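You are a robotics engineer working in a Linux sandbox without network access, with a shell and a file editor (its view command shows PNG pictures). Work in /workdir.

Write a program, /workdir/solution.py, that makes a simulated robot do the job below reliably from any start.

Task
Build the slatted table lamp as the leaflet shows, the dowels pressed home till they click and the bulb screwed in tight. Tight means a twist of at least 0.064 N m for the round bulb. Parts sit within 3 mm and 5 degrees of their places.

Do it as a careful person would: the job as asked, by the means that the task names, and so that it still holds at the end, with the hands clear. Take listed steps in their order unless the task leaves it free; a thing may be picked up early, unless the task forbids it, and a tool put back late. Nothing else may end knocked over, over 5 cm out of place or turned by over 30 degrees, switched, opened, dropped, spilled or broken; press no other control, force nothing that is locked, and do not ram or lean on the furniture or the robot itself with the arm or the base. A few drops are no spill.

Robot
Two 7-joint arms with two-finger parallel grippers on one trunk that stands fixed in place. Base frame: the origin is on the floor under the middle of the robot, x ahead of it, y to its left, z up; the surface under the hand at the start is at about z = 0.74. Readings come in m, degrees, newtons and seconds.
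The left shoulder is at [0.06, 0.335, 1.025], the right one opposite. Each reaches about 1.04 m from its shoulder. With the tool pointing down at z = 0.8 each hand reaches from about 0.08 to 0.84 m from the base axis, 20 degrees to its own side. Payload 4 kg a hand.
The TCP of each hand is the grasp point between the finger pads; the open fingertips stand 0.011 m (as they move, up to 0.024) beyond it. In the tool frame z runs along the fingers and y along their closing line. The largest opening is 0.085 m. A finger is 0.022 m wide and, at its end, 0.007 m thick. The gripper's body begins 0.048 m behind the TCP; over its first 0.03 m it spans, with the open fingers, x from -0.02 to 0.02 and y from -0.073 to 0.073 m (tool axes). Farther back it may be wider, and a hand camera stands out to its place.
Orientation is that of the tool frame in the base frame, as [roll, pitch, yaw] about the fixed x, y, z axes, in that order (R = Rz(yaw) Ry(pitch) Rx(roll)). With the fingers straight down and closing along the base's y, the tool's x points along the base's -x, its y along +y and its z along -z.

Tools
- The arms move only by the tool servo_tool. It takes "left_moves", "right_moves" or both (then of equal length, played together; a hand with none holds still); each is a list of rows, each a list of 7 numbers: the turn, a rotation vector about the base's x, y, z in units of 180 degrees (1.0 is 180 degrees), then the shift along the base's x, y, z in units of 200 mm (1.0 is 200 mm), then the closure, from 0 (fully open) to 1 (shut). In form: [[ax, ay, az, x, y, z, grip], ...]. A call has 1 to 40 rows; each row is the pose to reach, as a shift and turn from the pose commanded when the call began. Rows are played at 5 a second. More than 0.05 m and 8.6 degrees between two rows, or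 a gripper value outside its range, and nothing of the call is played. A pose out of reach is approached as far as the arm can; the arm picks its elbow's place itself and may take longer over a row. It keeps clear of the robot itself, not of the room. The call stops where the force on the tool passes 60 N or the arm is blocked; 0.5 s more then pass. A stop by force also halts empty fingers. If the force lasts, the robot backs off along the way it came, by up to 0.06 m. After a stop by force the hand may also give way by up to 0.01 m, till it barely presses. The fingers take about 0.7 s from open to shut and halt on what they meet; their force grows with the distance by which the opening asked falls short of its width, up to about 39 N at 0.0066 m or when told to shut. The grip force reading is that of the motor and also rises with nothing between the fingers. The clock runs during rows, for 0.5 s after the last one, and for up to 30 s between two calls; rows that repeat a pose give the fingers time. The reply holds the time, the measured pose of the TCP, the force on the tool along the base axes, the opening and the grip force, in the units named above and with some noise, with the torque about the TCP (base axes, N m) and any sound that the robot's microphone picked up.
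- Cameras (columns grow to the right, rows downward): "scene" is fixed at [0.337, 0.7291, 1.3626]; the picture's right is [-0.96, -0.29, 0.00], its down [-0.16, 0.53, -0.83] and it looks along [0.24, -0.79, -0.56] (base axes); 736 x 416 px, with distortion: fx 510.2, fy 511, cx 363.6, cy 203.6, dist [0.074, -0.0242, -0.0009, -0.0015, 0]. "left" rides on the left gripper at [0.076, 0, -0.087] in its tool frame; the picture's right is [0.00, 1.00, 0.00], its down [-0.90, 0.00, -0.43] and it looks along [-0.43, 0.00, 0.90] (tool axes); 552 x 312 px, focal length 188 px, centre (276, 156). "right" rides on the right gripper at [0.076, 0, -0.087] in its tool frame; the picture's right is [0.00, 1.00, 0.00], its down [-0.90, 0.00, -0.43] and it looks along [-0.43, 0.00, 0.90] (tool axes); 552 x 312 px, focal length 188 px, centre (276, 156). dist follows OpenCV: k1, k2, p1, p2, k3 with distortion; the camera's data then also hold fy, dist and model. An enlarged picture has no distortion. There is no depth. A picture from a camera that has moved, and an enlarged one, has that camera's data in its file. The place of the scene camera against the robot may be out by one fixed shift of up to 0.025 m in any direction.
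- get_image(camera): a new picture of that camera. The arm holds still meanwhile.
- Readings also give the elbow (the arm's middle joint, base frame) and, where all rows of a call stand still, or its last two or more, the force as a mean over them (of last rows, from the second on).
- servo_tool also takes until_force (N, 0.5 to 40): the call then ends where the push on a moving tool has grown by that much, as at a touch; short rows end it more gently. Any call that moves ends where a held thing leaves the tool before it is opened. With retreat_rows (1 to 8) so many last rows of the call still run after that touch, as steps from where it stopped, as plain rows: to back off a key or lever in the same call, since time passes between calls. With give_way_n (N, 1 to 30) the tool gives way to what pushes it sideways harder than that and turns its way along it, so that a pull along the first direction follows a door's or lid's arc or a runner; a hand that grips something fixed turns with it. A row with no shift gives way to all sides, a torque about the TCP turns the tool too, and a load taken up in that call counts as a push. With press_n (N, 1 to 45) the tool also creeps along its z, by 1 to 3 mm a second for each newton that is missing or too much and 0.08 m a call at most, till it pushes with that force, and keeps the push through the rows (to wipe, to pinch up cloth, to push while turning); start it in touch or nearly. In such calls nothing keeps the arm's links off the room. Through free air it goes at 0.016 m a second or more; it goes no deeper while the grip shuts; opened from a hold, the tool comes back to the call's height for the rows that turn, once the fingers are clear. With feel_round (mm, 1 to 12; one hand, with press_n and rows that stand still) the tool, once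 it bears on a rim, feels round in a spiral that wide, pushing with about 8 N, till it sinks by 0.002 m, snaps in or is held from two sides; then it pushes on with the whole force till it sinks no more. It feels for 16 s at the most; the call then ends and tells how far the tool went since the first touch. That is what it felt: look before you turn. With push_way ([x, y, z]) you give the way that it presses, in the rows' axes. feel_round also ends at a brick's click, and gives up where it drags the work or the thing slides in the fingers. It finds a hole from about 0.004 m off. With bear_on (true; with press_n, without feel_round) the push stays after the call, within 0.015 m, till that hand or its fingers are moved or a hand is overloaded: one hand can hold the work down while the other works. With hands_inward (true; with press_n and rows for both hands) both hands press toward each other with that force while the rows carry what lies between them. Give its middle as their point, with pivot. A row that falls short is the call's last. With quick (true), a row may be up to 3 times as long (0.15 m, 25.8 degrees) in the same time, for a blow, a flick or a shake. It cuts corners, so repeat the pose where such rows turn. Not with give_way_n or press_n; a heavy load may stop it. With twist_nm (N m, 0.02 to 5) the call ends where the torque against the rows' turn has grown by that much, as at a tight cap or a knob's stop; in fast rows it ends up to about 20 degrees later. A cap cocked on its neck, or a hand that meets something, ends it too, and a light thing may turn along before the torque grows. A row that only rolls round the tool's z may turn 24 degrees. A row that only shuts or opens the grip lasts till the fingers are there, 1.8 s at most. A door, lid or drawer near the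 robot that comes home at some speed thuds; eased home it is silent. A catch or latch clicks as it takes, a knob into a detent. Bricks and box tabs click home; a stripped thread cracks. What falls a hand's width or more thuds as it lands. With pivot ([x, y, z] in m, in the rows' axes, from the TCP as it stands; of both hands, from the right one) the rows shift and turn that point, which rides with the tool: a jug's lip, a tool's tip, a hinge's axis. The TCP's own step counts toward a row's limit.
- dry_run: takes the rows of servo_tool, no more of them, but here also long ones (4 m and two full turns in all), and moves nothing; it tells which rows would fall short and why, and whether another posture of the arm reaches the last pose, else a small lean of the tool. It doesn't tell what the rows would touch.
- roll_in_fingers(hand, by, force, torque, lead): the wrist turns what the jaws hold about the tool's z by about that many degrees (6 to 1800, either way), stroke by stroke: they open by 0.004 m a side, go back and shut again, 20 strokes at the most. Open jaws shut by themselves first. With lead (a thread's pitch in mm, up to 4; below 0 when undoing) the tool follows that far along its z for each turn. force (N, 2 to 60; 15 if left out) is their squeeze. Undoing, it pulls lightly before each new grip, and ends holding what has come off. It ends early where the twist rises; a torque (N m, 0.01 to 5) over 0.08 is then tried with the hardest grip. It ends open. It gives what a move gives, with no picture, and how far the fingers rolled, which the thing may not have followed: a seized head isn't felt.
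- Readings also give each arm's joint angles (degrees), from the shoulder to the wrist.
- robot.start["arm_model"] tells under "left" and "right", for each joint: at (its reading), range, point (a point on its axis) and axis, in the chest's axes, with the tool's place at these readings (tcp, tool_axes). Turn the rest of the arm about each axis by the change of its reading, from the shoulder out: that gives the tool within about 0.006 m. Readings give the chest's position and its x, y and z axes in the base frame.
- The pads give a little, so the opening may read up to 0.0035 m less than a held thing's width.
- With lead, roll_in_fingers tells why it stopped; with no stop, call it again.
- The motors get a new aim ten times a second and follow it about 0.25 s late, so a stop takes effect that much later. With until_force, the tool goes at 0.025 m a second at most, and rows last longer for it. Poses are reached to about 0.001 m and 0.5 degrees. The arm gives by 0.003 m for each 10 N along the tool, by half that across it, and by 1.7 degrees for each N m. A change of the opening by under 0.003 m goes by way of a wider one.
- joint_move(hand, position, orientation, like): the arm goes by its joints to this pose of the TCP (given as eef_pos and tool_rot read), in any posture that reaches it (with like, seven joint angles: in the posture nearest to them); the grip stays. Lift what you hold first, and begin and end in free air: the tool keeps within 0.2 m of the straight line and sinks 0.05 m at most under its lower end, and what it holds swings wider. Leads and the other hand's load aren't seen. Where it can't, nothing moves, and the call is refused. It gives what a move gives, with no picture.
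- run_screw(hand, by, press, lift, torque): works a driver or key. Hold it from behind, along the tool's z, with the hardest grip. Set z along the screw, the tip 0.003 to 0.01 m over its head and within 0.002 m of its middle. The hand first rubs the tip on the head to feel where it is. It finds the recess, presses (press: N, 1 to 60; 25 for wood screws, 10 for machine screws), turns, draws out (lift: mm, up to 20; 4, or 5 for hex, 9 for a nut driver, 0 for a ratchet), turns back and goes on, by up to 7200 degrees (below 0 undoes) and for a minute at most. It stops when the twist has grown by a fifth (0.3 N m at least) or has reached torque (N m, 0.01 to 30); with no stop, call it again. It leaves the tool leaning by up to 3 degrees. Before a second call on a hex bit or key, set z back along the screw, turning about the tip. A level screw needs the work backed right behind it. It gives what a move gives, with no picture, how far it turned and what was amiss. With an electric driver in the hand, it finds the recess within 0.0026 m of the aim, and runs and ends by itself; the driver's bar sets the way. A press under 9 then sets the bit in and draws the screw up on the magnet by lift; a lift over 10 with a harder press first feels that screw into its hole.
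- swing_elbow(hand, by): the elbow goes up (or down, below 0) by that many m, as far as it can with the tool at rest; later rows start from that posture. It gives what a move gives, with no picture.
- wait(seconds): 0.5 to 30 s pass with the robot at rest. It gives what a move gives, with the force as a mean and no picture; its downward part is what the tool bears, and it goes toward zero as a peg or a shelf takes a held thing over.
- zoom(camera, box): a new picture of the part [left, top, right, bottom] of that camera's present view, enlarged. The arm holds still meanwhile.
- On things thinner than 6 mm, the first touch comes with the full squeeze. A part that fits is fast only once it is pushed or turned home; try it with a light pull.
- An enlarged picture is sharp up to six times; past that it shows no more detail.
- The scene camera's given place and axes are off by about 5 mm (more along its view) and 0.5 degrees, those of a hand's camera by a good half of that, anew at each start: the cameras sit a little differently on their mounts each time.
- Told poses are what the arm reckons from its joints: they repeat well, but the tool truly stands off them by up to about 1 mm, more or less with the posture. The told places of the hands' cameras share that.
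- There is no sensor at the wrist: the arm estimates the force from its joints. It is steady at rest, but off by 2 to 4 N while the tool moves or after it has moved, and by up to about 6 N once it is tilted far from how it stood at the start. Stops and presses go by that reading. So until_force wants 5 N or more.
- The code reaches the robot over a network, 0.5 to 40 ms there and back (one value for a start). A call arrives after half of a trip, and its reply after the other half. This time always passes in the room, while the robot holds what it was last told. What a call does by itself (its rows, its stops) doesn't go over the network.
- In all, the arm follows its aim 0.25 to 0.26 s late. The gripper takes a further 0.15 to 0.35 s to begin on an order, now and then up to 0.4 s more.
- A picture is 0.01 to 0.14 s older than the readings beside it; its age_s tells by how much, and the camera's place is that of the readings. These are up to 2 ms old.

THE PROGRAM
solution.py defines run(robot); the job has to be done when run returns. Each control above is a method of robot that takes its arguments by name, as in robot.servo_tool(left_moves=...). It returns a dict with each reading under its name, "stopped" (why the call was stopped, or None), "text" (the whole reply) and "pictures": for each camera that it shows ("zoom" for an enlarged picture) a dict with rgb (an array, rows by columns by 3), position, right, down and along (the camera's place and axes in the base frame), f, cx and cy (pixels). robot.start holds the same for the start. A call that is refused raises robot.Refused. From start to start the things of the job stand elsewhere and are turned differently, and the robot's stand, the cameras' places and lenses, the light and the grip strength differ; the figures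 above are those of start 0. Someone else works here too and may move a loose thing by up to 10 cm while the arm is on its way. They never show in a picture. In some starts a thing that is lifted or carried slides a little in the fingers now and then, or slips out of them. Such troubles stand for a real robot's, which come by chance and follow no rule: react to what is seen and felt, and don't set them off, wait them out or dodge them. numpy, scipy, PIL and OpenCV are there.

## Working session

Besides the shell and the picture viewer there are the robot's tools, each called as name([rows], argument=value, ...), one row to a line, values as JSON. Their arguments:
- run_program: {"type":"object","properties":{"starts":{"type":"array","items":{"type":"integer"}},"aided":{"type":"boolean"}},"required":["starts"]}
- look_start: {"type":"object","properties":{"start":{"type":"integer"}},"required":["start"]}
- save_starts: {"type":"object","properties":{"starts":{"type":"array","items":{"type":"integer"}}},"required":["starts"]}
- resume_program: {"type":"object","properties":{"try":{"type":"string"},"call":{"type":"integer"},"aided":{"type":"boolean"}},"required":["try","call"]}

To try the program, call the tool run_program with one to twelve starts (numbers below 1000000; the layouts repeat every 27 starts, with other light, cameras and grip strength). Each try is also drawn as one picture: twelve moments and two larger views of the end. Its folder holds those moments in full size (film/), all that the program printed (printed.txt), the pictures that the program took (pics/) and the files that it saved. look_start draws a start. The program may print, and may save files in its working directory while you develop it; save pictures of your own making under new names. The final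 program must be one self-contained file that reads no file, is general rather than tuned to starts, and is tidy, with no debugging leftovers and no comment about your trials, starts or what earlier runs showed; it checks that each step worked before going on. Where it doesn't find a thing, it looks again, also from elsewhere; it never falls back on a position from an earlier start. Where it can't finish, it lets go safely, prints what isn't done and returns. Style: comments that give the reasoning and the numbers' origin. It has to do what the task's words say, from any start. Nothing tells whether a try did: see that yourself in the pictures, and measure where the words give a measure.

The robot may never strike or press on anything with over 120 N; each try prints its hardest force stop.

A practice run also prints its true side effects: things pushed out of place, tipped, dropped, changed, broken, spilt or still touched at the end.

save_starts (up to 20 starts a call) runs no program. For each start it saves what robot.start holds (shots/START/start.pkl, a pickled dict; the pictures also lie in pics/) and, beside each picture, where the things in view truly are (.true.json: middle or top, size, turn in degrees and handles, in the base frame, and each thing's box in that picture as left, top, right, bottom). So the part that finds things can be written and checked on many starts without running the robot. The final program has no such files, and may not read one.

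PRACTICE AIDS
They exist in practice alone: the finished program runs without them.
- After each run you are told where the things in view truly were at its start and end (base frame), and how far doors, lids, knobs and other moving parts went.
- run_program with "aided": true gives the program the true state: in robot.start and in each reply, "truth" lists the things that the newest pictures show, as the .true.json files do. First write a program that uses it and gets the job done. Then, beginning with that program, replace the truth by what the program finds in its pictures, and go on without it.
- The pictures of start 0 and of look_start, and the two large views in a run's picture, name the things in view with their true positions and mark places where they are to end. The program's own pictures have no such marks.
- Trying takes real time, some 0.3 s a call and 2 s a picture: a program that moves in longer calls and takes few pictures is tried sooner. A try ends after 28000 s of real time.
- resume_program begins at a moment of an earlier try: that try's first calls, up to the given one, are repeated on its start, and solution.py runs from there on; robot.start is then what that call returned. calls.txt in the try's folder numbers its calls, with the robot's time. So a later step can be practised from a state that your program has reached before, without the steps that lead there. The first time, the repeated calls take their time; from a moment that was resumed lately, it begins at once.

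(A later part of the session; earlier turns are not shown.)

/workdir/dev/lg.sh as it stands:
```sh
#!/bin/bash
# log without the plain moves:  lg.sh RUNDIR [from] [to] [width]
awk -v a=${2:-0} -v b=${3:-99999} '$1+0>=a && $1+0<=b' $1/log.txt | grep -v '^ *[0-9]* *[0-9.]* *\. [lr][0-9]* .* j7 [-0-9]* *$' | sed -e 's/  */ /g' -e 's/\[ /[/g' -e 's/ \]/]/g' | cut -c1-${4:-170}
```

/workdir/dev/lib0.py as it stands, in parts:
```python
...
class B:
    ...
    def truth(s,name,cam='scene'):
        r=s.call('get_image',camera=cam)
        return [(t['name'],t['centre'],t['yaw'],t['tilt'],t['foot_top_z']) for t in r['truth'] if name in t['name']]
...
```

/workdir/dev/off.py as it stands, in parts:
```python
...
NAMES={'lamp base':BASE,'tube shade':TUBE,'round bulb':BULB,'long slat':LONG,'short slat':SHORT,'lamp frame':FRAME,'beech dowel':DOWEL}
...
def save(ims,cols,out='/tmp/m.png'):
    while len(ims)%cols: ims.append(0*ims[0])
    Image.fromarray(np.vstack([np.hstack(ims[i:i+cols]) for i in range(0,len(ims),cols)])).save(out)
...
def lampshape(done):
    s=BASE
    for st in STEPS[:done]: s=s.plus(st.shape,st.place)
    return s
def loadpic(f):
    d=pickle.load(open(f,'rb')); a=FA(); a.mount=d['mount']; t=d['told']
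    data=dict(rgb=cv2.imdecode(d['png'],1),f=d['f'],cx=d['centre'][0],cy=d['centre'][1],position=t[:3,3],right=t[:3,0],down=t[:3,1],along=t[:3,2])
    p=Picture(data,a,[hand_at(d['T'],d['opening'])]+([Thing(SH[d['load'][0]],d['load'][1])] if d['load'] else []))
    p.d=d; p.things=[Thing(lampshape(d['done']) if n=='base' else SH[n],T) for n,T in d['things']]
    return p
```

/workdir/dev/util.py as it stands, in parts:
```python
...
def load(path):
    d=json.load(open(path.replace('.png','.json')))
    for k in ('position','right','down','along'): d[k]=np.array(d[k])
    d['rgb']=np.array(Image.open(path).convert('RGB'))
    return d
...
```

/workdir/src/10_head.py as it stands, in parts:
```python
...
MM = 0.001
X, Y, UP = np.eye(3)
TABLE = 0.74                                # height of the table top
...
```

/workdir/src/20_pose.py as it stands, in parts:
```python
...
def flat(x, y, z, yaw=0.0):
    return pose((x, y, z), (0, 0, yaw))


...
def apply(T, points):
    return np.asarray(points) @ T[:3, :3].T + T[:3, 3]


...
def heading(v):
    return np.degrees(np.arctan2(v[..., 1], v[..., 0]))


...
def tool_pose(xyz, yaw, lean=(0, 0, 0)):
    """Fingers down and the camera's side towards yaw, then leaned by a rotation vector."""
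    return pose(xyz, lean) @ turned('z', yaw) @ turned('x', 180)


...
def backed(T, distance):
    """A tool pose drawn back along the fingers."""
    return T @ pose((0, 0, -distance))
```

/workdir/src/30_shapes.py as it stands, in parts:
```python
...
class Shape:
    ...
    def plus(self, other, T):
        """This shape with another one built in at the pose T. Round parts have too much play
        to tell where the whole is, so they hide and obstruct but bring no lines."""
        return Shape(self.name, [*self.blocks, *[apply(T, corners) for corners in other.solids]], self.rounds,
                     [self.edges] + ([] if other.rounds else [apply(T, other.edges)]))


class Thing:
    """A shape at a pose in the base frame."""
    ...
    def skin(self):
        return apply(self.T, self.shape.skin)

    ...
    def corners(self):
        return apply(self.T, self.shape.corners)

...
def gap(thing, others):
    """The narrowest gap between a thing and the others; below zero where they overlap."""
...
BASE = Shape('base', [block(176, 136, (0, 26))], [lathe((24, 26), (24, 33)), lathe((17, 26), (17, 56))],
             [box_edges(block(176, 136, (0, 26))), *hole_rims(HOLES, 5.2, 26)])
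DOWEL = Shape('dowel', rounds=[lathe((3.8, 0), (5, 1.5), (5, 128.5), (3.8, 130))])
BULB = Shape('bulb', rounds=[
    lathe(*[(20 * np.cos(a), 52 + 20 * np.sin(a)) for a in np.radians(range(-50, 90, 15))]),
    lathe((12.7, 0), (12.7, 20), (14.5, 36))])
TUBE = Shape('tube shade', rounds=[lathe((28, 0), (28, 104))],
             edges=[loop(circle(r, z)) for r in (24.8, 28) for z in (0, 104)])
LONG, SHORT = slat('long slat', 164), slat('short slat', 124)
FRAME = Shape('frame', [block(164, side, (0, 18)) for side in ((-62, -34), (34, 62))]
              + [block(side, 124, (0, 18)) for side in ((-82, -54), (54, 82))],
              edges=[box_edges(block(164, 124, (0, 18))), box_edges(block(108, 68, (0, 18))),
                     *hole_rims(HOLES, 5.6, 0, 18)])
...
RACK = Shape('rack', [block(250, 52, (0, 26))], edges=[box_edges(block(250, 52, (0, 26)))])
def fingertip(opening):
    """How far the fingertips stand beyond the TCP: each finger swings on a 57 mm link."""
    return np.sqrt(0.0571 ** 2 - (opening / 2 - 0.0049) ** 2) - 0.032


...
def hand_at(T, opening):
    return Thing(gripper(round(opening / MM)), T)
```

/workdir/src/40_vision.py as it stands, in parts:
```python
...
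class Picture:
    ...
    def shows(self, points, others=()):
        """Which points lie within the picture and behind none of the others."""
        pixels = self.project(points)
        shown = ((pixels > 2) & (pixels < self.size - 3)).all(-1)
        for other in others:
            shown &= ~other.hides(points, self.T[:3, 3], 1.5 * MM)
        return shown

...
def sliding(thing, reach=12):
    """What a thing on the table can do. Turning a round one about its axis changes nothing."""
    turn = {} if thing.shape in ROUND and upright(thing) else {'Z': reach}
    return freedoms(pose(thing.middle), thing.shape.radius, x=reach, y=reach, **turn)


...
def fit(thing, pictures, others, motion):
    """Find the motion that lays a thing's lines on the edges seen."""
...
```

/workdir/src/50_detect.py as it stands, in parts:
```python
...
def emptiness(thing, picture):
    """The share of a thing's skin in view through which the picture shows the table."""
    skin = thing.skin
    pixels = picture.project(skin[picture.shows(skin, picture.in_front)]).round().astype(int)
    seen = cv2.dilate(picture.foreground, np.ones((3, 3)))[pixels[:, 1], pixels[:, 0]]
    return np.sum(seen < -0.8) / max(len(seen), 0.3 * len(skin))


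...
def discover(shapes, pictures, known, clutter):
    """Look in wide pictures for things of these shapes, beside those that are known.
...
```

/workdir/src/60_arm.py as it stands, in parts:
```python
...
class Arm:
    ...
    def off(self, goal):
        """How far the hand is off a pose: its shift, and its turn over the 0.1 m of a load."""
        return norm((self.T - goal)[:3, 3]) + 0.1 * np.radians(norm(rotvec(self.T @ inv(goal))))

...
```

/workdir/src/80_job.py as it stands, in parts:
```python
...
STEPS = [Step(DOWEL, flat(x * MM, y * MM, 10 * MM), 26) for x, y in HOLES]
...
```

View /tmp/m.png

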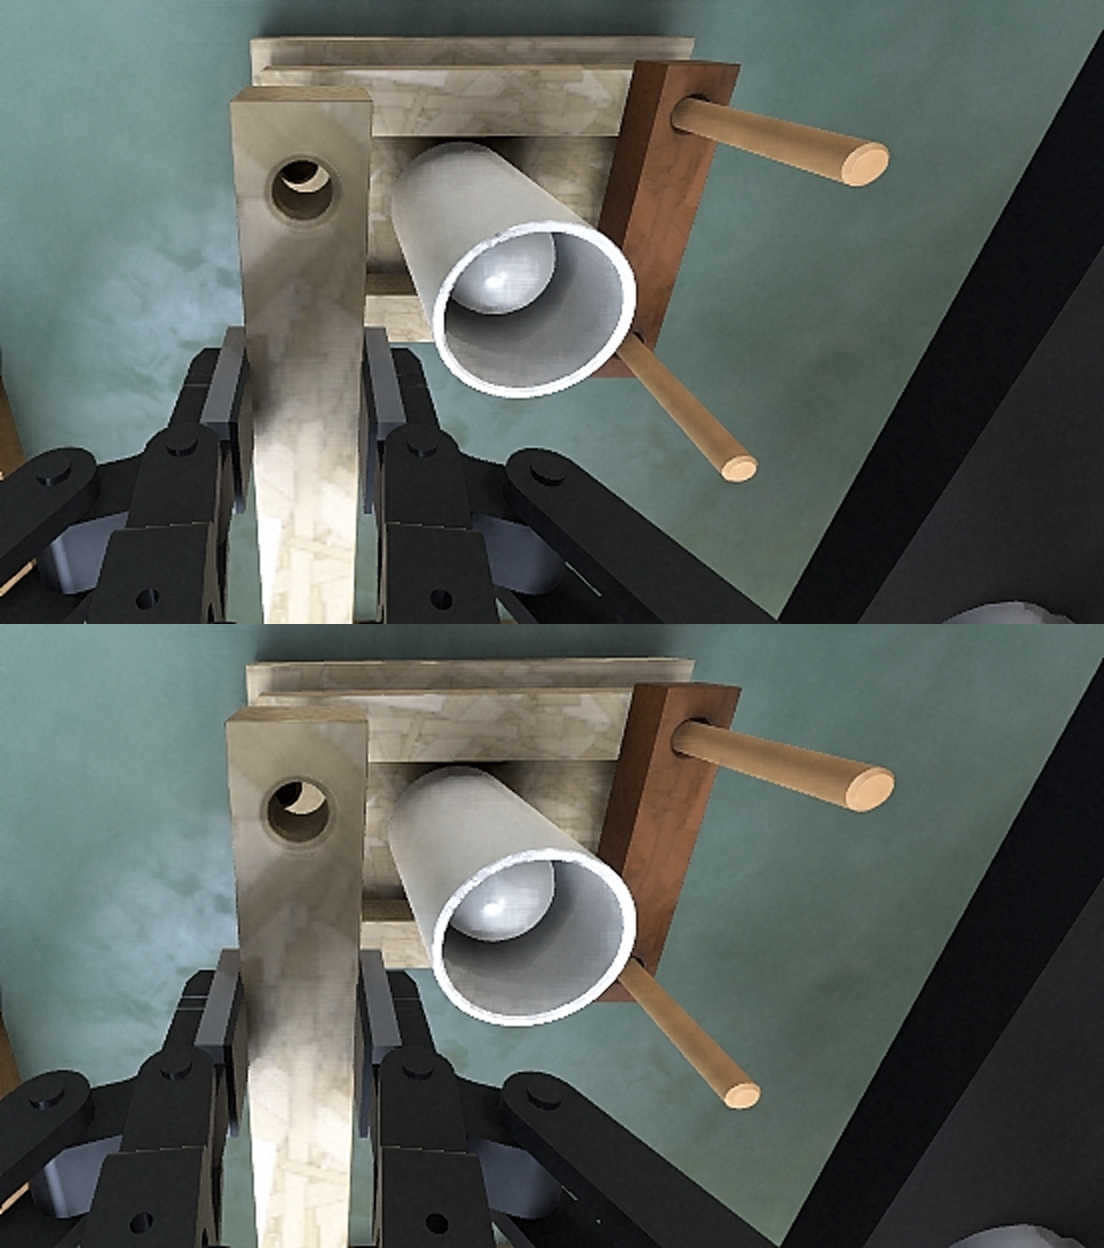

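```bash
cd /workdir; dev/lg.sh runs/012_start55 0 82 400 | head -30; cat /tmp/a.py; ls runs/012_start55/p00*.pkl | xargs -n1 basename | tr '\n' ' '
```

```text
 0 0.0 > survey
 11 30.1 DISC 1 wanted 1 pics 0.5s: base[576 -69 768]
 19 51.1 CAL left share 0.90 [2.3 4.2 -2.4] [-0.0, 0.13, 0.02] err [0.3 -0.9 0.] yaw 0.3 tilt 0.0/0
 29 74.5 DISC 1 wanted 1 pics 0.4s:
 29 74.5 DISC 1 wanted 1 pics 0.3s:
 29 74.5 DISC 1 wanted 1 pics 0.3s:
 29 74.5 DISC 1 wanted 1 pics 0.8s: base[575 -77 768]
 37 97.2 CAL right share 0.91 [1.6 0.2 -4.4] [-0.01, -0.08, -0.03] err [0.1 -0.7 0.] yaw 0.4 tilt 0.0/0
 37 97.2 DISC 17 wanted 8 pics 6.2s: base[574 -72 768] rack[771 140 753] frame[733 -450 749] tube shade[766 -157 792] long slat[333 118 751] long slat[671 180 751] long slat[578 37 751] long slat[533 -364 751] short slat[362 -221 751] short slat[537 -534 751] short slat[499 -203 751] short slat[584 157 751] bulb[742 284 776] dowel[770 190 811] dowel[771 230 811] dowel[770 150 811] dowel[770 110 81
 37 97.2 < survey True cpu 11.2
 37 97.2 > seek_strays
 37 97.2 > choose_site
 37 97.2 < choose_site [500. -20. 740.]y0 cpu 0.5
 37 97.2 > relocate long slat[578. 37. 751.]
 37 97.2 > pick left long slat at [577.8 37.4 751.] grip [-42. 0. 28.2] lean 0/0 yaw -3/-0 spare 14
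 42 117.8 FIT measure long slat share 1.00 n 117 moved [-0.9 -0.8 0.] [0. 0. -0.3] err [-0.1 -0.3 0.] yaw -0.3 tilt 0.0/0
 42 117.8 FIT measure long slat share 0.54 n 114 moved [2. -1.8 0.] [0. -0. -0.2] err [2.8 -1.4 1.] yaw -0.2 tilt 90.0/0
 43 122.6 . l21u6 [618.8 33.8 818.3] [180. -0. -3.] F [0.9 0.2 -0.7] w38.5 j1 24 j2 56 j7 -29 
 44 122.6 FIT measure long slat share 1.00 n 116 moved [-0.1 0.3 -0.] [0. 0. -0.] err [-0.3 -0.1 -0.] yaw -0.3 tilt 0.0/0
 44 122.6 FIT measure long slat share 0.60 n 95 moved [2.3 -0.7 0.] [0. -0. 0.1] err [2.1 -1. 1.] yaw -0.2 tilt 90.0/0
 45 125.9 . l13u6 [618.6 34.8 767.8] [-180. 0. -4.] F [2.9 0.7 0.1] w38.5 j1 24 j2 60 j7 -29 
 47 128.9 > put_down [460. 320. 740.]y180
 51 134.4 FIT measure_load long slat share 0.98 n 55 moved [-0. -0.1 -0.] [0. -0. 0.1] err [-0.4 -0.2 -0.2] yaw -0.2 tilt 0.2/0
 51 134.4 FIT measure_load long slat share 1.00 n 55 moved [-0. -0.1 -0.5] [0. -0.3 0.1] err [-0.4 -0.2 -0.7] yaw -0.2 tilt 0.1/0
 51 134.4 FIT measure_load long slat share 0.98 n 55 moved [-0. -0.1 -0.5] [0. -0.4 0.1] err [-0.4 -0.2 -0.7] yaw -0.2 tilt 0.2/0
 52 140.7 . l28u6 [501.9 320.1 798.4] [180. -0. 0.] F [3.6 0.2 -2.1] w24.1 j1 -3 j2 37 j7 -6 
 53 144.2 . l15u6 [502.2 319.9 767.9] [180. 0. -0.] F [1.4 -0.6 1.4] w24.1 j1 -2 j2 41 j7 -6 
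 53 144.2 > release
 55 147.3 > seek_strays
 55 147.3 > pick right base at [573.7 -72. 768.] grip [0. -0. 59.8] lean 0/0 yaw 45/51 spare 14
exec(open('/workdir/dev/off.py').read())
KIT=[BASE,RACK,FRAME,TUBE,BULB]+[DOWEL,LONG,SHORT]*4
W={}
for s in range(27,39):
    P,T,A=csurvey(s); P=P[::2]; t0=time.time()
    F=discover(KIT,P,[],np.zeros((0,3))); dt=time.time()-t0
    bad=[(f.name,f.middle.round(3).tolist(),round(f.T[2,2],1)) for f in F if f.shape is not RACK and not(any(o.shape is f.shape and norm(o.middle-f.middle)<0.002 for o in T) and f.T[2,2]>0.9)]
    C=map_clutter(P,F)
    extra=discover(KIT,P,F,C)
    # take all away and find again with all postures
    again=discover([f.shape for f in F if f.shape is not RACK],P,[f for f in F if f.shape is RACK],C)
    bad2=[(f.name,f.middle.round(3).tolist(),round(f.T[2,2],1)) for f in again if not(any(o.shape is f.shape and norm(o.middle-f.middle)<0.002 for o in T) and f.T[2,2]>0.9)]
    print(s,len(F),len(again),round(dt,1),'bad',bad,'extra',[(f.name,f.middle[:2].round(2).tolist(),round(f.T[2,2])) for f in extra],'again',bad2)
    print('   miss',[(o.name,o.middle[:2]) for o in T if not any(o.shape is f.shape and norm(o.middle-f.middle)<0.002 for f in F)]) if len(F)<17 else 0
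    W[s]=([(f.name,f.T) for f in T+[f for f in F if f.shape is RACK]],C)
pickle.dump(W,open('/tmp/worlds.pkl','wb'))
p0005.pkl p0007.pkl p0009.pkl p0011.pkl p0013.pkl p0015.pkl p0017.pkl p0019.pkl p0023.pkl p0025.pkl p0027.pkl p0029.pkl p0031.pkl p0033.pkl p0035.pkl p0037.pkl p0040.pkl p0042.pkl p0044.pkl p0050.pkl p0051.pkl p0059.pkl p0061.pkl p0063.pkl p0069.pkl p0070.pkl p0077.pkl p0079.pkl p0081.pkl p0084.pkl p0086.pkl p0088.pkl p0095.pkl p0097.pkl 
```

```bash
cd /workdir; cat > /tmp/s55.py <<'E'
exec(open('/workdir/dev/off.py').read())
def runsurvey(run):
    fs=sorted(glob.glob(f'/workdir/runs/{run}/p0*.pkl')); P=[]; M={}; truth={}
    for f in fs:
        p=loadpic(f)
        M[p.d['arm']]=M.get(p.d['arm']) if p.d['things'] and p.d['arm'] in M and M[p.d['arm']][1] else (p.d['mount'],bool(p.d['things']))
        if not p.d['things']:
            for t in p.d['truth'] or []:
                if t['name'] in NAMES: truth[(t['name'],tuple(t['centre']))]=Thing(NAMES[t['name']],flat(*t['centre'][:2],t['foot_top_z'][0],t['yaw']))
            if p.d['who'] in('view',): P.append(p)
        if len(M)==2 and all(m[1] for m in M.values()): break
    for p in P: p.arm.mount=M[p.d['arm']][0]
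    return P,list(truth.values())
if __name__=='__main__' and len(sys.argv)>1:
    P,T=runsurvey(sys.argv[1]); print(len(P),len(T))
    j0=judge
    def judge(t,pics,known):
        b=t.middle; r=j0(t,pics,known)
        if 'slat' in t.name:
            near=min(T,key=lambda o:norm(o.middle-t.middle))
            shown = {p: p.shows(t.skin[::5], [*known, *p.in_front]).mean() for p in pics}
            views = sorted(pics, key=lambda p: shown[p] / norm(p.T[:3, 3] - t.middle) ** 3)[-2:]
            f=fit(t,views,known,sliding(t,1))
            print(t.name,(b*1000).round(),(t.middle*1000).round(),'merit %.0f share %.2f n %d'%(r,f.share,f.count),'empt',[round(emptiness(t,v),2) for v in views],near.name,round(1000*norm(near.middle-t.middle)))
        return r
    F=discover([BASE,RACK,FRAME,TUBE,BULB]+[DOWEL,LONG,SHORT]*4,P,[],np.zeros((0,3)))
    save([cv2.resize(np.hstack([np.uint8(p.rgb),np.dstack([np.uint8(127+127*p.foreground)]*3)]),None,fx=1,fy=1) for p in (P[1],P[2],P[7])],1)
E
python3 /tmp/s55.py 012_start55
```

```text
8 16
long slat [672. 180. 751.] [671. 180. 751.] merit 120 share 0.97 n 286 empt [np.float64(0.0), np.float64(0.0)] long slat 1
long slat [585. 177. 751.] [585. 176. 751.] merit 66 share 0.99 n 161 empt [np.float64(0.0), np.float64(0.0)] long slat 1
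long slat [333. 120. 751.] [333. 118. 751.] merit 131 share 1.00 n 293 empt [np.float64(0.0), np.float64(0.0)] long slat 1
long slat [576.  36. 751.] [578.  37. 751.] merit 98 share 1.00 n 216 empt [np.float64(0.0), np.float64(0.0)] long slat 1
long slat [ 513. -354.  751.] [ 522. -358.  751.] merit 0 share 0.63 n 265 empt [np.float64(0.24), np.float64(0.22)] short slat 8
long slat [ 528. -363.  751.] [ 533. -364.  751.] merit 67 share 0.75 n 232 empt [np.float64(0.31), np.float64(0.12)] short slat 20
long slat [ 495. -204.  751.] [ 506. -205.  751.] merit 0 share 0.64 n 255 empt [np.float64(0.2), np.float64(0.27)] short slat 8
long slat [ 537. -534.  751.] [ 544. -530.  751.] merit 0 share 0.72 n 239 empt [np.float64(0.14), np.float64(0.27)] short slat 9
long slat [ 522. -543.  751.] [ 520. -543.  751.] merit 0 share 0.69 n 270 empt [np.float64(0.18), np.float64(0.27)] short slat 19
long slat [ 552. -525.  751.] [ 555. -524.  751.] merit 0 share 0.81 n 233 empt [np.float64(0.0), np.float64(0.27)] short slat 20
long slat [ 360. -207.  751.] [ 361. -201.  751.] merit 0 share 0.66 n 289 empt [np.float64(0.26), np.float64(0.26)] short slat 21
long slat [ 363. -237.  751.] [ 363. -240.  751.] merit 0 share 0.68 n 290 empt [np.float64(0.22), np.float64(0.23)] short slat 18
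long slat [816. 540. 751.] [817. 542. 751.] merit 0 share 0.49 n 215 empt [np.float64(0.0), np.float64(0.07)] bulb 270
long slat [738. 450. 751.] [732. 453. 751.] merit 0 share 0.52 n 275 empt [np.float64(0.0), np.float64(0.0)] bulb 171
long slat [714. 450. 751.] [719. 453. 751.] merit 0 share 0.63 n 277 empt [np.float64(0.0), np.float64(0.0)] bulb 173
long slat [846. -21. 751.] [847. -22. 751.] merit 0 share 0.43 n 292 empt [np.float64(0.0), np.float64(0.0)] tube shade 163
long slat [ 846. -279.  751.] [ 846. -280.  751.] merit 0 share 0.44 n 300 empt [np.float64(0.01), np.float64(0.01)] tube shade 152
long slat [738. 513. 751.] [729. 503. 751.] merit 0 share 0.47 n 240 empt [np.float64(0.0), np.float64(0.0)] bulb 221
long slat [717. 513. 751.] [719. 509. 751.] merit 0 share 0.61 n 236 empt [np.float64(0.0), np.float64(0.0)] bulb 228
long slat [882. 471. 751.] [881. 474. 751.] merit 0 share 0.35 n 217 empt [np.float64(0.04), np.float64(0.05)] bulb 237
long slat [579.  99. 751.] [582.  97. 751.] merit 0 share 0.47 n 183 empt [np.float64(0.26), np.float64(0.21)] long slat 61
long slat [ 846. -237.  751.] [ 846. -228.  751.] merit 0 share 0.51 n 287 empt [np.float64(0.0), np.float64(0.0)] tube shade 115
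short slat [ 498. -204.  751.] [ 499. -203.  751.] merit 95 share 0.96 n 233 empt [np.float64(0.01), np.float64(0.0)] short slat 1
short slat [ 537. -534.  751.] [ 537. -534.  751.] merit 100 share 1.00 n 223 empt [np.float64(0.0), np.float64(0.0)] short slat 1
short slat [ 360. -222.  751.] [ 362. -221.  751.] merit 104 share 0.98 n 242 empt [np.float64(0.0), np.float64(0.0)] short slat 1
short slat [585. 156. 751.] [584. 157. 751.] merit 52 share 0.94 n 133 empt [np.float64(0.0), np.float64(0.0)] long slat 21
short slat [588. 201. 751.] [586. 198. 751.] merit 49 share 0.92 n 120 empt [np.float64(0.0), np.float64(0.0)] long slat 21
short slat [816. 522. 751.] [817. 522. 751.] merit 0 share 0.45 n 191 empt [np.float64(0.0), np.float64(0.0)] bulb 251
short slat [816. 552. 751.] [817. 543. 751.] merit 0 share 0.40 n 179 empt [np.float64(0.0), np.float64(0.06)] bulb 271
short slat [867. 471. 751.] [864. 473. 751.] merit 0 share 0.30 n 247 empt [np.float64(0.01), np.float64(0.01)] bulb 227
short slat [714. 429. 751.] [719. 434. 751.] merit 0 share 0.64 n 247 empt [np.float64(0.0), np.float64(0.0)] bulb 154
short slat [738. 429. 751.] [732. 432. 751.] merit 0 share 0.53 n 247 empt [np.float64(0.0), np.float64(0.0)] bulb 150
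short slat [846.   0. 751.] [847.  -1. 751.] merit 0 share 0.38 n 244 empt [np.float64(0.0), np.float64(0.0)] dowel 148
short slat [ 846. -300.  751.] [ 847. -297.  751.] merit 0 share 0.52 n 252 empt [np.float64(0.0), np.float64(0.0)] tube shade 167
short slat [738. 534. 751.] [729. 530. 751.] merit 0 share 0.55 n 196 empt [np.float64(0.0), np.float64(0.0)] bulb 247
short slat [717. 534. 751.] [719. 535. 751.] merit 0 share 0.58 n 193 empt [np.float64(0.0), np.float64(0.01)] bulb 253
short slat [714. 486. 751.] [719. 483. 751.] merit 0 share 0.64 n 216 empt [np.float64(0.0), np.float64(0.0)] bulb 202
short slat [738. 477. 751.] [731. 483. 751.] merit 0 share 0.54 n 215 empt [np.float64(0.0), np.float64(0.0)] bulb 200
short slat [ 846. -249.  751.] [ 846. -249.  751.] merit 0 share 0.44 n 252 empt [np.float64(0.0), np.float64(0.0)] tube shade 129
short slat [ 846. -216.  751.] [ 846. -205.  751.] merit 0 share 0.39 n 239 empt [np.float64(0.0), np.float64(0.0)] tube shade 102
short slat [ 846. -153.  751.] [ 847. -155.  751.] merit 0 share 0.46 n 242 empt [np.float64(0.0), np.float64(0.0)] tube shade 90
short slat [ 846. -117.  751.] [ 847. -113.  751.] merit 0 share 0.51 n 252 empt [np.float64(0.0), np.float64(0.0)] tube shade 101
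short slat [846. -27. 751.] [847. -28. 751.] merit 0 share 0.40 n 246 empt [np.float64(0.0), np.float64(0.0)] tube shade 158
short slat [ 846. -186.  751.] [ 839. -189.  751.] merit 0 share 0.34 n 234 empt [np.float64(0.16), np.float64(0.15)] tube shade 89
```

View /tmp/m.png

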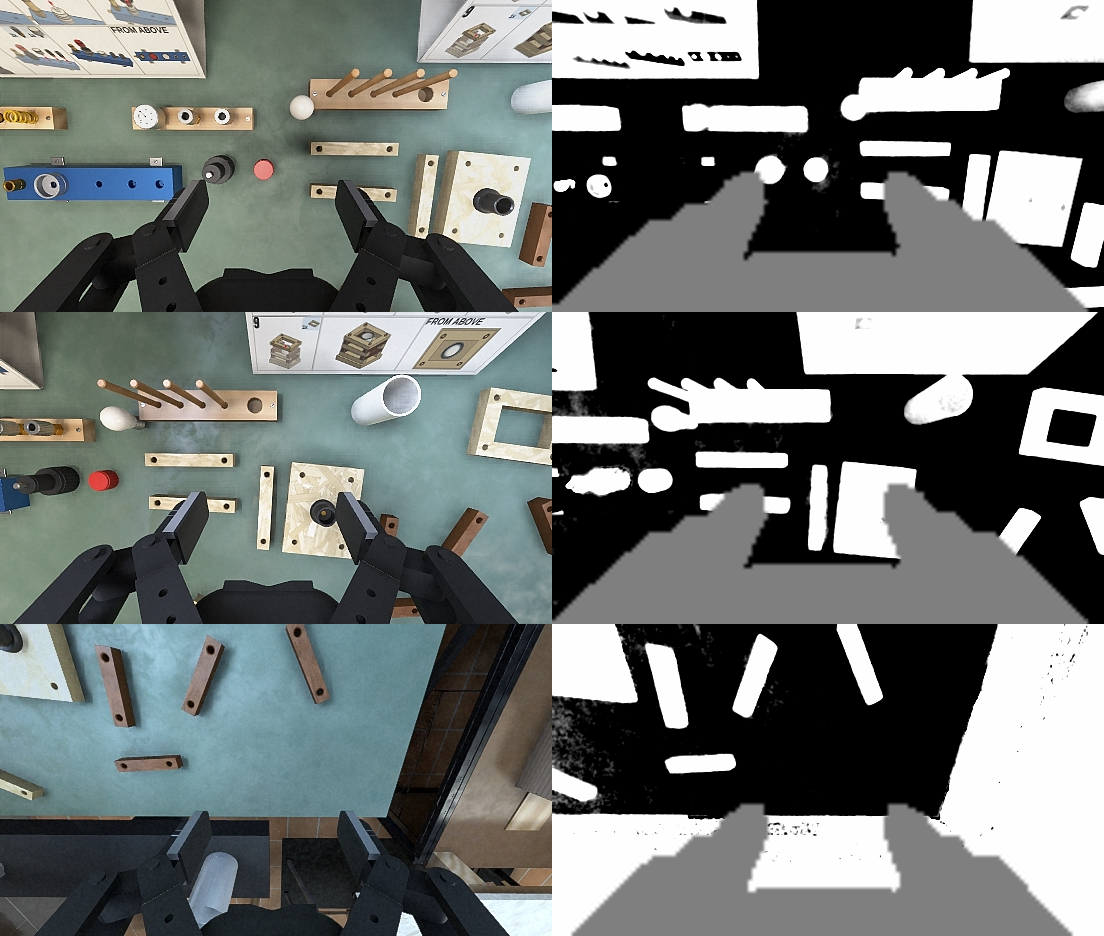

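```bash
cd /workdir; for d in runs/01[012]_*; do n=$(grep -c "slipped out" $d/log.txt); if [ $n -gt 0 ]; then echo "== $d"; grep -B14 "slipped out" $d/log.txt | grep -E "^ *[0-9]+ +[0-9.]+ +(\. |> (insert|put_down)|!!)" | sed -e 's/  */ /g' | cut -c1-150 | tail -n 6; fi; done
```

```text
== runs/010_start10
 45 120.1 . r3 [418.7 39.5 768.2] [-180. -0. 91.] F [ 0. -0.6 1.5] w24.1 j7 21 
 46 121.6 . r5 [418.9 39.3 797.8] [-180. -0. 91.] F [ 1. 0.2 -1.1] w24.1 j7 22 
 46 121.6 > put_down [ 380. -180. 740.]y60
 47 123.7 . r8 [418.9 39.2 928.4] [-180. -0. 91.] F [1. 0.6 0.2] w24.1 j7 28 
 48 126.4 . r11 [ 380.2 -179.7 928. ] [-180. 0. 60.] F [-0.7 -0.2 -0.2] w0.0 j7 24 heard: thud
 48 126.4 !! Trouble the short slat slipped out of the fingers
== runs/011_start10
 49 125.6 . r3 [419. 39.4 768.5] [-180. 0. 91.] F [ 0.1 -0.2 0. ] w38.1 j7 22 
 50 127.3 . r3 [419. 39.4 768.5] [-180. -0. 91.] F [-0.3 0.1 -0.1] w24.1 j7 22 
 51 128.8 . r5 [418.8 38.9 797.9] [-180. 0. 91.] F [-0.3 -0.4 1.2] w24.1 j7 23 
 51 128.8 > put_down [ 380. -180. 740.]y60
 52 130.8 . r8 [419. 39.1 928.5] [-180. 0. 91.] F [-0.4 0.2 0.4] w0.0 j7 28 STOP stopped in row 8 (right hand): the held thing left the tool; the comm
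 52 130.8 !! Trouble the short slat slipped out of the fingers
== runs/011_start3
 837 1466.9 . r13u6 [ 480.2 -141.6 767.7] [-180. 0. -12.] F [ 1.8 -1.6 -0.8] w38.1 j7 -49 
 838 1468.6 . r3 [ 480.3 -141.6 767.8] [-180. 0. -12.] F [ 2. -0.9 -0.3] w24.0 j7 -49 
 839 1470.2 . r5 [ 480.2 -141.5 797.9] [-180. 0. -12.] F [-1.3 -0.5 -2.4] w24.0 j7 -48 
 839 1470.2 > insert short slat [-65. 0. 48.]y90 0.0600
 840 1472.3 . r8 [ 480.3 -142.1 929.4] [-180. 0. -12.] F [ 0.9 0.6 -1.4] w0.0 j7 -45 STOP stopped in row 8 (right hand): the held thing left the tool;
 840 1472.3 !! Trouble the short slat slipped out of the fingers
== runs/012_start55
 256 601.4 . r3 [362.3 163.1 918.7] [-180. -0. 58.] F [-0.3 -1. -1.8] w37.4 j1 54 j2 43 j7 -5 
 258 606.6 . r23u6 [360.5 162.3 817.7] [180. -0. 57.] F [ 0.2 0. -1.1] w37.4 j1 54 j2 49 j7 -6 
 260 609.7 . r12u6 [361.2 162.3 768.5] [180. -0. 57.] F [-0.3 -1.2 -0.7] w37.4 j1 54 j2 53 j7 -7 
 261 611.4 . r3 [361.5 162.8 768.5] [180. -0. 57.] F [-0.3 -1.2 -0.3] w24.1 j1 54 j2 53 j7 -7 
 262 612.9 . r5 [361.5 162.7 798. ] [180. 0. 57.] F [ 0.4 -1.4 0.1] w0.0 j1 54 j2 51 j7 -7 
 262 612.9 !! Trouble the long slat slipped out of the fingers
== runs/012_start62
 199 408.4 . l5 [767.2 279.5 899.1] [-180. -10. -15.] F [-2.9 -1.7 -0.2] w10.1 j1 -5 j2 58 j7 2 
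 199 408.4 > insert dowel [65. 45. 10.]y-60 0.0000
 200 410.5 . l8 [ 767. 279.1 1024.3] [180. -11. -15.] F [-1.9 -0.2 -1.7] w10.1 j1 -1 j2 56 j7 7 
 201 412.5 . l7 [ 659.9 279.8 1024.1] [-179. -11. -15.] F [-0.8 -0.5 -1.1] w10.1 j1 -11 j2 36 j7 -1 
 202 414.5 . l14 [ 579.7 147.8 1024.9] [-180. -10. -39.] F [-2.9 -0.9 1.1] w0.0 j1 -4 j2 32 j7 7 STOP stopped in row 8 (left hand): the held thing lef
 202 414.5 !! Trouble the dowel slipped out of the fingers
```

```bash
cd /workdir; dev/lg.sh runs/012_start62 | grep -v FIT | tail -n 32 | cut -c1-140; ls runs/012_start62/p*.pkl | tail -n 32 | xargs -n1 basename | tr '\n' ' '
```

```text
 182 384.4 off [1.6 -1.3 7.2] [-0.2 -0.1 -0.1]
 183 385.5 off [-1.3 1.3 -7.2] [0. 0.1 0.1]
 183 385.5 < press True cpu 0.0
 183 385.5 > release
 185 388.9 > lose dowel[588. 51. 814.]
 185 388.9 > inspect dowel
 188 391.9 < inspect -0.0000 cpu 0.1
 188 391.9 ===== STEP 3 dowel
 188 391.9 > bring dowel
 188 391.9 > seek_strays
 188 391.9 > pick left dowel at [770.1 282. 811.] grip [0.6 2.2 123.9] lean 10/10 yaw -15/-60 spare 14
 193 400.1 . l13u6 [759.5 282. 918.7] [-180. -10. -15.] F [-0.6 -1.1 -1.7] w23.5 j1 -6 j2 56 j7 3 
 195 403.0 . l12u6 [768. 279.4 870.2] [180. -10. -15.] F [-1.4 -0.3 -1.9] w23.5 j1 -6 j2 59 j7 2 
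 199 408.4 > insert dowel [65. 45. 10.]y-60 0.0000
 202 414.5 . l14 [579.7 147.8 1024.9] [-180. -10. -39.] F [-2.9 -0.9 1.1] w0.0 j1 -4 j2 32 j7 7 STOP stopped in row 8 (left hand): the held 
 202 414.5 TEXT ["left joints allow a turn about the tool's z of: [190.0, -210.0]", 'heard: thud', 'stopped in row 8 (left hand): the held t
 202 414.5 !! Trouble the dowel slipped out of the fingers
 202 414.5 > recover
 203 416.0 off [1.3 2.5 -0.4] [0.1 0. 0.2]
 203 416.0 > lose dowel[581. 147. 966.]
 204 417.3 > inspect dowel
 208 427.1 > bring dowel
 208 427.1 > seek_strays
 211 436.7 DISC 1 wanted 1 pics 0.2s:
 213 440.2 DISC 1 wanted 2 pics 0.3s:
 215 445.8 DISC 1 wanted 3 pics 0.4s:
 215 445.8 > seek_strays
 232 476.7 DISC 1 wanted 8 pics 0.9s:
 250 509.6 DISC 1 wanted 8 pics 0.8s:
 250 509.6 DISC 1 wanted 8 pics 0.3s:
 250 509.6 !! Unfinished no dowel was found
 250 509.6 > recover
p0153.pkl p0162.pkl p0164.pkl p0166.pkl p0168.pkl p0176.pkl p0178.pkl p0188.pkl p0190.pkl p0192.pkl p0194.pkl p0206.pkl p0208.pkl p0211.pkl p0213.pkl p0215.pkl p0217.pkl p0219.pkl p0221.pkl p0223.pkl p0226.pkl p0228.pkl p0230.pkl p0232.pkl p0235.pkl p0237.pkl p0239.pkl p0241.pkl p0244.pkl p0246.pkl p0248.pkl p0250.pkl 
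```

```bash
cd /workdir; cat > /tmp/v.py <<'E'
exec(open('/workdir/dev/off.py').read())
ims=[]
for n in (211,213,215):
    p=loadpic(f'/workdir/runs/012_start62/p{n:04d}.pkl')
    ims.append(cv2.resize(np.uint8(p.rgb)[:200],None,fx=2,fy=2,interpolation=cv2.INTER_CUBIC))
    for t in p.d['truth']:
        if n==211 and ('dowel' in t['name'] or 'long' in t['name']): print(t['name'],t['centre'],t['yaw'],t['tilt'],t['foot_top_z'])
save(ims,1)
E
python3 /tmp/v.py
```

```text
long slat [0.775, 0.358, 0.751] -178.0 0 [0.74, 0.762]
long slat [0.62, 0.224, 0.751] -87.0 0 [0.74, 0.762]
long slat [0.446, 0.11, 0.751] -172.0 0 [0.74, 0.762]
long slat [0.709, 0.204, 0.751] -75.0 0 [0.74, 0.762]
beech dowel [0.63, 0.211, 0.767] -66.0 90 [0.761, 0.773]
beech dowel [0.587, 0.053, 0.815] 151.0 1 [0.75, 0.88]
beech dowel [0.533, -0.097, 0.815] 135.0 0 [0.75, 0.88]
beech dowel [0.621, -0.073, 0.815] 151.0 0 [0.75, 0.88]
```

View /tmp/m.png

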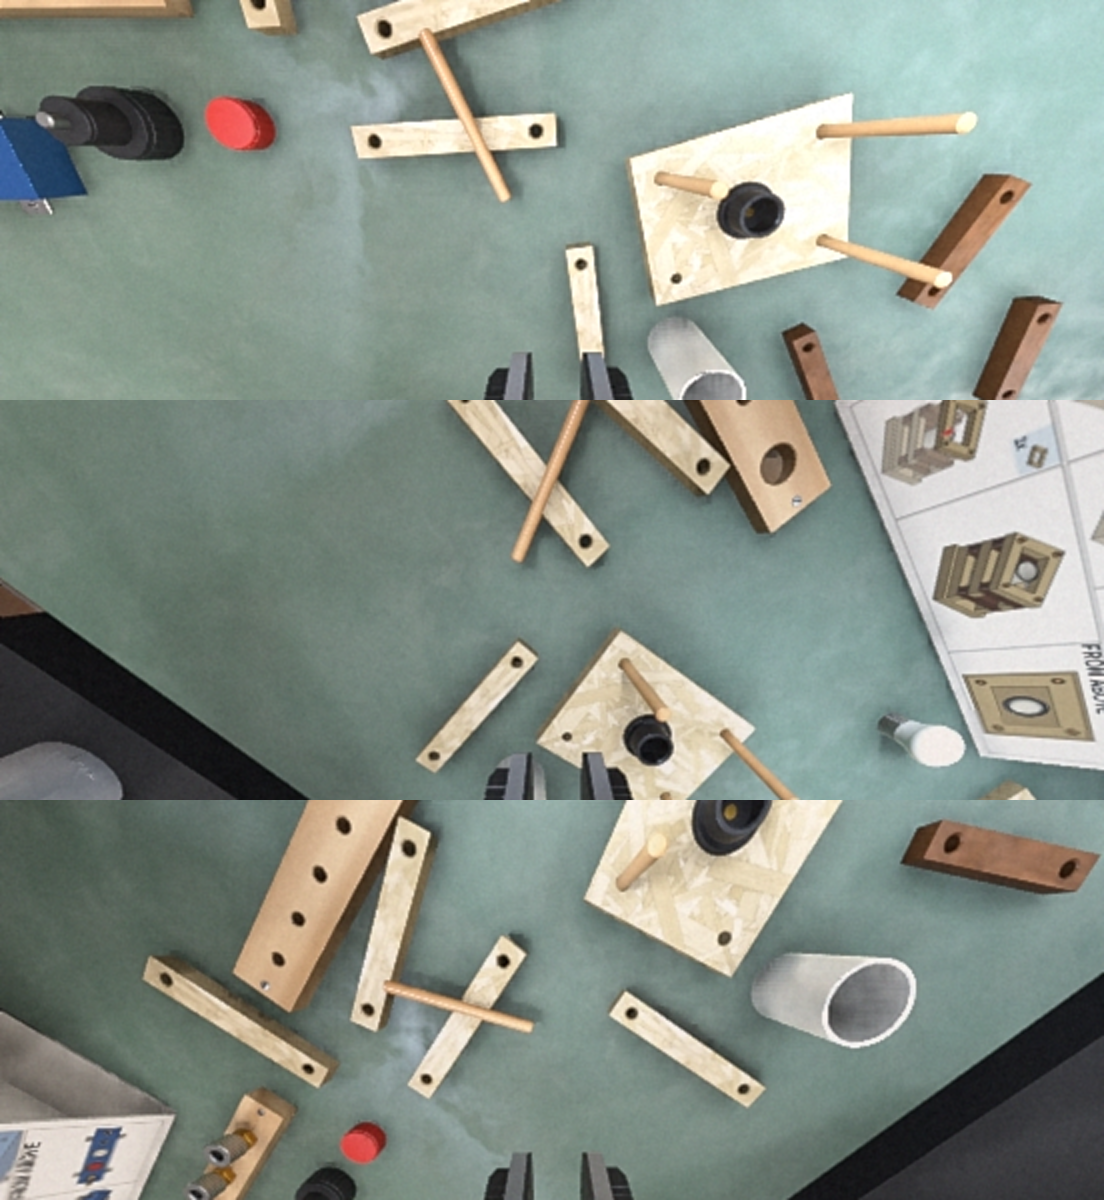

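```bash
cd /workdir
cat > /tmp/push.py <<'E'
exec(open('/workdir/dev/off.py').read())
for done in (5,6,7,8,9,10,11,12,13,14):
    lamp=Thing(lampshape(done),flat(0.5,0,TABLE)); step=STEPS[done]; part=Thing(step.shape,lamp.T@step.place); top=part.corners[:,2].max()
    out=np.sign((inv(part.T)@np.r_[lamp.middle,1])[1])*-1
    res=[]
    for x,y,turn,lean in product({'tube shade':(26,),'long slat':(48,42,34,20),'short slat':(30,22,12,0),'frame':(68,)}[part.name],(0,6,10),(0,90,180,270),(0,10,20)):
        spot=(*apply(part.T,np.array([x,out*y,0])*MM)[:2],top); o=np.cross(UP,part.T[:3,1]*out)
        T=backed(tool_pose(spot,heading(part.T[:3,0])+turn,lean*o),fingertip(0))
        g=gap(hand_at(T,0),[lamp])
        res.append((round(g*1000,1),x,y,turn,lean))
    print(done,part.name,'lean0',sorted([r for r in res if r[4]==0])[::-1][:3],'any',sorted(res)[::-1][:3])
E
python3 /tmp/push.py | sed 's/np.float64//g'; cat /tmp/t4.py | head -40
```

```text
5 tube shade lean0 [((24.2), 26, 10, 270, 0), ((24.2), 26, 10, 90, 0), ((24.2), 26, 6, 270, 0)] any [((24.2), 26, 10, 270, 20), ((24.2), 26, 10, 270, 10), ((24.2), 26, 10, 270, 0)]
6 long slat lean0 [((-1.3), 42, 0, 180, 0), ((-1.3), 42, 0, 0, 0), ((-1.4), 42, 10, 180, 0)] any [((10.1), 20, 10, 270, 20), ((10.1), 20, 10, 90, 20), ((8.1), 34, 10, 180, 20)]
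7 long slat lean0 [((-1.3), 42, 0, 180, 0), ((-1.3), 42, 0, 0, 0), ((-1.4), 42, 10, 180, 0)] any [((10.1), 20, 10, 270, 20), ((10.1), 20, 10, 90, 20), ((8.1), 34, 10, 180, 20)]
8 short slat lean0 [((5.2), 0, 10, 180, 0), ((5.2), 0, 10, 0, 0), ((4.2), 12, 10, 180, 0)] any [((20.7), 0, 10, 180, 20), ((20.7), 0, 10, 0, 20), ((20.7), 0, 6, 180, 20)]
9 short slat lean0 [((5.2), 0, 10, 180, 0), ((5.2), 0, 10, 0, 0), ((4.2), 12, 10, 180, 0)] any [((20.5), 0, 10, 180, 20), ((20.5), 0, 10, 0, 20), ((20.5), 0, 6, 180, 20)]
10 long slat lean0 [((7.5), 20, 10, 270, 0), ((7.5), 20, 10, 90, 0), ((7.0), 20, 10, 180, 0)] any [((16.8), 20, 10, 180, 20), ((16.8), 20, 10, 0, 20), ((13.9), 20, 6, 180, 20)]
11 long slat lean0 [((7.5), 20, 10, 270, 0), ((7.5), 20, 10, 90, 0), ((7.0), 20, 10, 180, 0)] any [((16.8), 20, 10, 180, 20), ((16.8), 20, 10, 0, 20), ((13.9), 20, 6, 180, 20)]
12 short slat lean0 [((22.3), 0, 10, 270, 0), ((22.3), 0, 10, 90, 0), ((22.3), 0, 6, 270, 0)] any [((25.2), 0, 10, 270, 20), ((25.2), 0, 10, 90, 20), ((24.4), 0, 6, 270, 20)]
13 short slat lean0 [((22.3), 0, 10, 270, 0), ((22.3), 0, 10, 90, 0), ((22.3), 0, 6, 270, 0)] any [((25.2), 0, 10, 270, 20), ((25.2), 0, 10, 90, 20), ((24.5), 0, 6, 270, 20)]
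14 frame lean0 [((18.0), 68, 10, 270, 0), ((18.0), 68, 10, 180, 0), ((18.0), 68, 10, 90, 0)] any [((18.0), 68, 10, 270, 20), ((18.0), 68, 10, 270, 10), ((18.0), 68, 10, 270, 0)]
exec(open('/workdir/dev/off.py').read())
np.set_printoptions(precision=2)
TN={'base':'lamp base','bulb':'round bulb','frame':'lamp frame','dowel':'beech dowel'}
R={}
def test(p,lamp,st,f):
    part=Thing(st.shape,lamp.T@st.place); play=3 if st.shape is TUBE else 1.5
    if p.shows(part.skin,p.in_front).mean()<0.6: return
    ts=[t for t in p.d['truth'] if t['name']==TN.get(st.shape.name,st.shape.name) and norm(t['centre'][:2]-part.middle[:2])<0.01 and t['centre'][2]>part.middle[2]-0.005]
    up=min(t['centre'][2]-part.middle[2] for t in ts)*1000 if ts else None
    O=[t for t in p.things if t.name!='base']+[lamp]
    a=fit(part,[p],O,freedoms(part.T,part.shape.radius,x=play,y=play,X=1,Y=1,Z=1))
    g=Thing(part.shape,raised(part.T,0.016))
    b=fit(g,[p],O,freedoms(g.T,part.shape.radius,z=16,x=play,y=play,X=1,Y=1,Z=1))
    R.setdefault((st.shape.name,'absent' if up is None else 'home' if up<3 else 'proud'),[]).append([a.share,b.share,b.share-a.share,(b.T-part.T)[2,3]*1000-(up or 0),a.count,f])
for run in sorted(glob.glob('/workdir/runs/011_start*')):
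    if run.endswith('start5'): continue
    cnt={}
    for f in sorted(glob.glob(run+'/p[0-9]*.pkl')):
        d=pickle.load(open(f,'rb'))
        if d['who']!='inspect' : continue
        cnt[d['done']]=cnt.get(d['done'],0)+1
        if cnt[d['done']]>2: continue
        p=loadpic(f); lamp=[t for t in p.things if t.name=='base'][0]; st=STEPS[d['done']]
        lamp.T=fit(lamp,[p],[t for t in p.things if t is not lamp]+[Thing(st.shape,lamp.T@st.place)],sliding(lamp)).T
        test(p,lamp,st,f)
        lamp.shape=lamp.shape.plus(st.shape,st.place)
        if d['done']<14: test(p,lamp,STEPS[d['done']+1],f)
for k in sorted(R):
    a=np.array([r[:5] for r in R[k]]); print(k,len(a),*[f'{nm} {np.percentile(c,[0,10,50,90,100])}' for nm,c in zip('tight wide gain dz'.split(),a.T)],'n',a[:,4].min())
    if k[1]=='home': print('      worst',[(r[5][-18:-4],round(r[0],2)) for r in sorted(R[k])[:2]])
```

```bash
cd /workdir; cat > /tmp/t6.py <<'E'
exec(open('/workdir/dev/off.py').read())
np.set_printoptions(precision=2)
R={}
for run in sorted(glob.glob('/workdir/runs/012_start*')):
    cnt={}
    for f in sorted(glob.glob(run+'/p[0-9]*.pkl')):
        d=pickle.load(open(f,'rb'))
        if d['who']!='inspect' or d['done']<5: continue
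        cnt[d['done']]=cnt.get(d['done'],0)+1
        if cnt[d['done']]>(1 if d['done']<14 else 2): continue
        p=loadpic(f); lamp=[t for t in p.things if t.name=='base'][0]; st=STEPS[d['done']]
        tr=[t for t in d['truth'] if t['name']=='lamp base']
        if not tr: continue
        if 'start13' in run and d['done']==14: lamp.T[:2,3]=tr[0]['centre'][:2]
        O=[t for t in p.things if t is not lamp]; part=Thing(st.shape,lamp.T@st.place); whole=Thing(lamp.shape.plus(st.shape,st.place),lamp.T)
        row=[]
        for t,o,r in ((lamp,O+[part],1.5),(lamp,O+[part],8),(whole,O,1.5),(whole,O,8)):
            a=fit(t,[p],o,sliding(t,r)); row+=[a.share,1000*norm(a.T[:2,3]-tr[0]['centre'][:2])]
        R.setdefault(d['done'],[]).append(row)
for k in sorted(R):
    a=np.array(R[k]); print(k,len(a),'min',a.min(0)[::2],'maxerr',a.max(0)[1::2],'gain',(a[:,2]-a[:,0]).max().round(2),(a[:,6]-a[:,4]).max().round(2))
E
python3 /tmp/t6.py
```

```text
5 9 min [0.96 0.96 0.96 0.96] maxerr [1.59 1.58 1.59 1.58] gain 0.0 0.01
6 9 min [0.97 0.98 0.56 0.56] maxerr [1.37 1.35 1.8  1.79] gain 0.01 0.04
7 9 min [0.85 0.85 0.65 0.65] maxerr [1.37 1.31 1.5  1.58] gain 0.03 0.01
8 8 min [0.72 0.72 0.78 0.77] maxerr [1.09 1.15 1.47 1.63] gain 0.06 0.03
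9 7 min [0.75 0.77 0.81 0.8 ] maxerr [1.35 1.31 1.26 0.89] gain 0.06 0.05
10 7 min [0.92 0.9  0.89 0.86] maxerr [1.58 1.63 1.68 1.75] gain 0.02 0.0
11 7 min [0.77 0.85 0.67 0.7 ] maxerr [1.65 1.66 1.6  1.71] gain 0.08 0.03
12 7 min [0.74 0.8  0.79 0.79] maxerr [1.43 1.14 1.25 1.03] gain 0.08 0.03
13 7 min [0.72 0.75 0.78 0.75] maxerr [1.12 1.34 0.97 1.21] gain 0.14 0.11
14 14 min [0.53 0.56 0.23 0.45] maxerr [5.15 9.4  4.83 2.2 ] gain 0.13 0.61
```

```bash
cd /workdir; sed -i "s/d\['done'\]<5: continue/d['done']<13: continue/; s/R.setdefault(d\['done'\],\[\]).append(row)/R.setdefault(d['done'],[]).append(row); print(f[-22:],d['done'],np.array(row),(p.T[:3,3]-lamp.T[:3,3]).round(3))/" /tmp/t6.py; python3 /tmp/t6.py
```

```text
/012_start12/p0422.pkl 13 [0.84 0.9  0.75 1.1  0.78 0.96 0.75 1.21] [0.07 0.08 0.29]
/012_start12/p0444.pkl 14 [0.7  1.58 0.84 1.02 0.84 1.84 0.84 1.87] [-0.08  0.    0.29]
/012_start12/p0452.pkl 14 [0.54 1.45 0.63 2.42 0.83 1.83 0.82 1.91] [ 0.08 -0.    0.29]
/012_start13/p0414.pkl 13 [0.78 0.5  0.78 0.58 0.83 0.33 0.81 0.45] [0.08 0.06 0.29]
/012_start13/p0436.pkl 14 [0.82 0.89 0.78 4.82 0.91 0.48 0.91 0.49] [ 0.08 -0.02  0.29]
/012_start13/p0450.pkl 14 [0.74 0.73 0.69 8.41 0.92 0.31 0.92 0.32] [ 0.08 -0.01  0.29]
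/012_start54/p0451.pkl 13 [0.72 1.12 0.86 0.39 0.79 0.97 0.9  0.16] [0.06 0.07 0.28]
/012_start54/p0474.pkl 14 [0.53 0.71 0.65 7.88 0.88 0.58 0.88 0.61] [-0.07 -0.    0.28]
/012_start54/p0490.pkl 14 [0.54 5.15 0.59 9.18 0.23 4.83 0.83 0.9 ] [0.07 0.   0.28]
/012_start56/p0403.pkl 13 [0.82 0.46 0.78 0.56 0.89 0.22 0.78 1.1 ] [0.09 0.05 0.28]
/012_start56/p0425.pkl 14 [0.63 1.07 0.64 8.64 0.88 0.5  0.88 0.53] [0.01 0.07 0.28]
/012_start56/p0439.pkl 14 [0.58 1.35 0.56 8.79 0.87 0.43 0.88 0.49] [0.01 0.07 0.28]
/012_start58/p0486.pkl 13 [0.86 0.89 0.78 1.34 0.87 0.7  0.93 0.86] [ 0.09 -0.05  0.29]
/012_start58/p0510.pkl 14 [0.73 1.51 0.73 4.69 0.92 0.94 0.92 0.95] [ 0.02 -0.07  0.29]
/012_start58/p0526.pkl 14 [0.71 1.71 0.61 9.03 0.9  0.99 0.9  0.92] [ 0.02 -0.07  0.29]
/012_start60/p0432.pkl 13 [0.9  0.39 0.86 0.44 0.91 0.6  0.89 0.6 ] [0.08 0.07 0.29]
/012_start60/p0510.pkl 14 [0.84 0.38 0.78 1.19 0.46 0.15 0.45 2.2 ] [0.   0.08 0.29]
/012_start60/p0512.pkl 14 [0.67 0.73 0.63 6.23 0.54 0.25 0.53 0.41] [ 0.02 -0.08  0.29]
/012_start64/p0424.pkl 13 [0.93 0.46 0.91 0.89 0.92 0.4  0.92 0.79] [0.07 0.07 0.29]
/012_start64/p0447.pkl 14 [0.77 0.27 0.57 6.88 0.9  0.45 0.9  0.43] [-0.07  0.    0.29]
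/012_start64/p0463.pkl 14 [0.61 1.18 0.56 9.4  0.89 0.59 0.88 0.59] [ 0.07 -0.    0.29]
13 7 min [0.72 0.75 0.78 0.75] maxerr [1.12 1.34 0.97 1.21] gain 0.14 0.11
14 14 min [0.53 0.56 0.23 0.45] maxerr [5.15 9.4  4.83 2.2 ] gain 0.13 0.61
```

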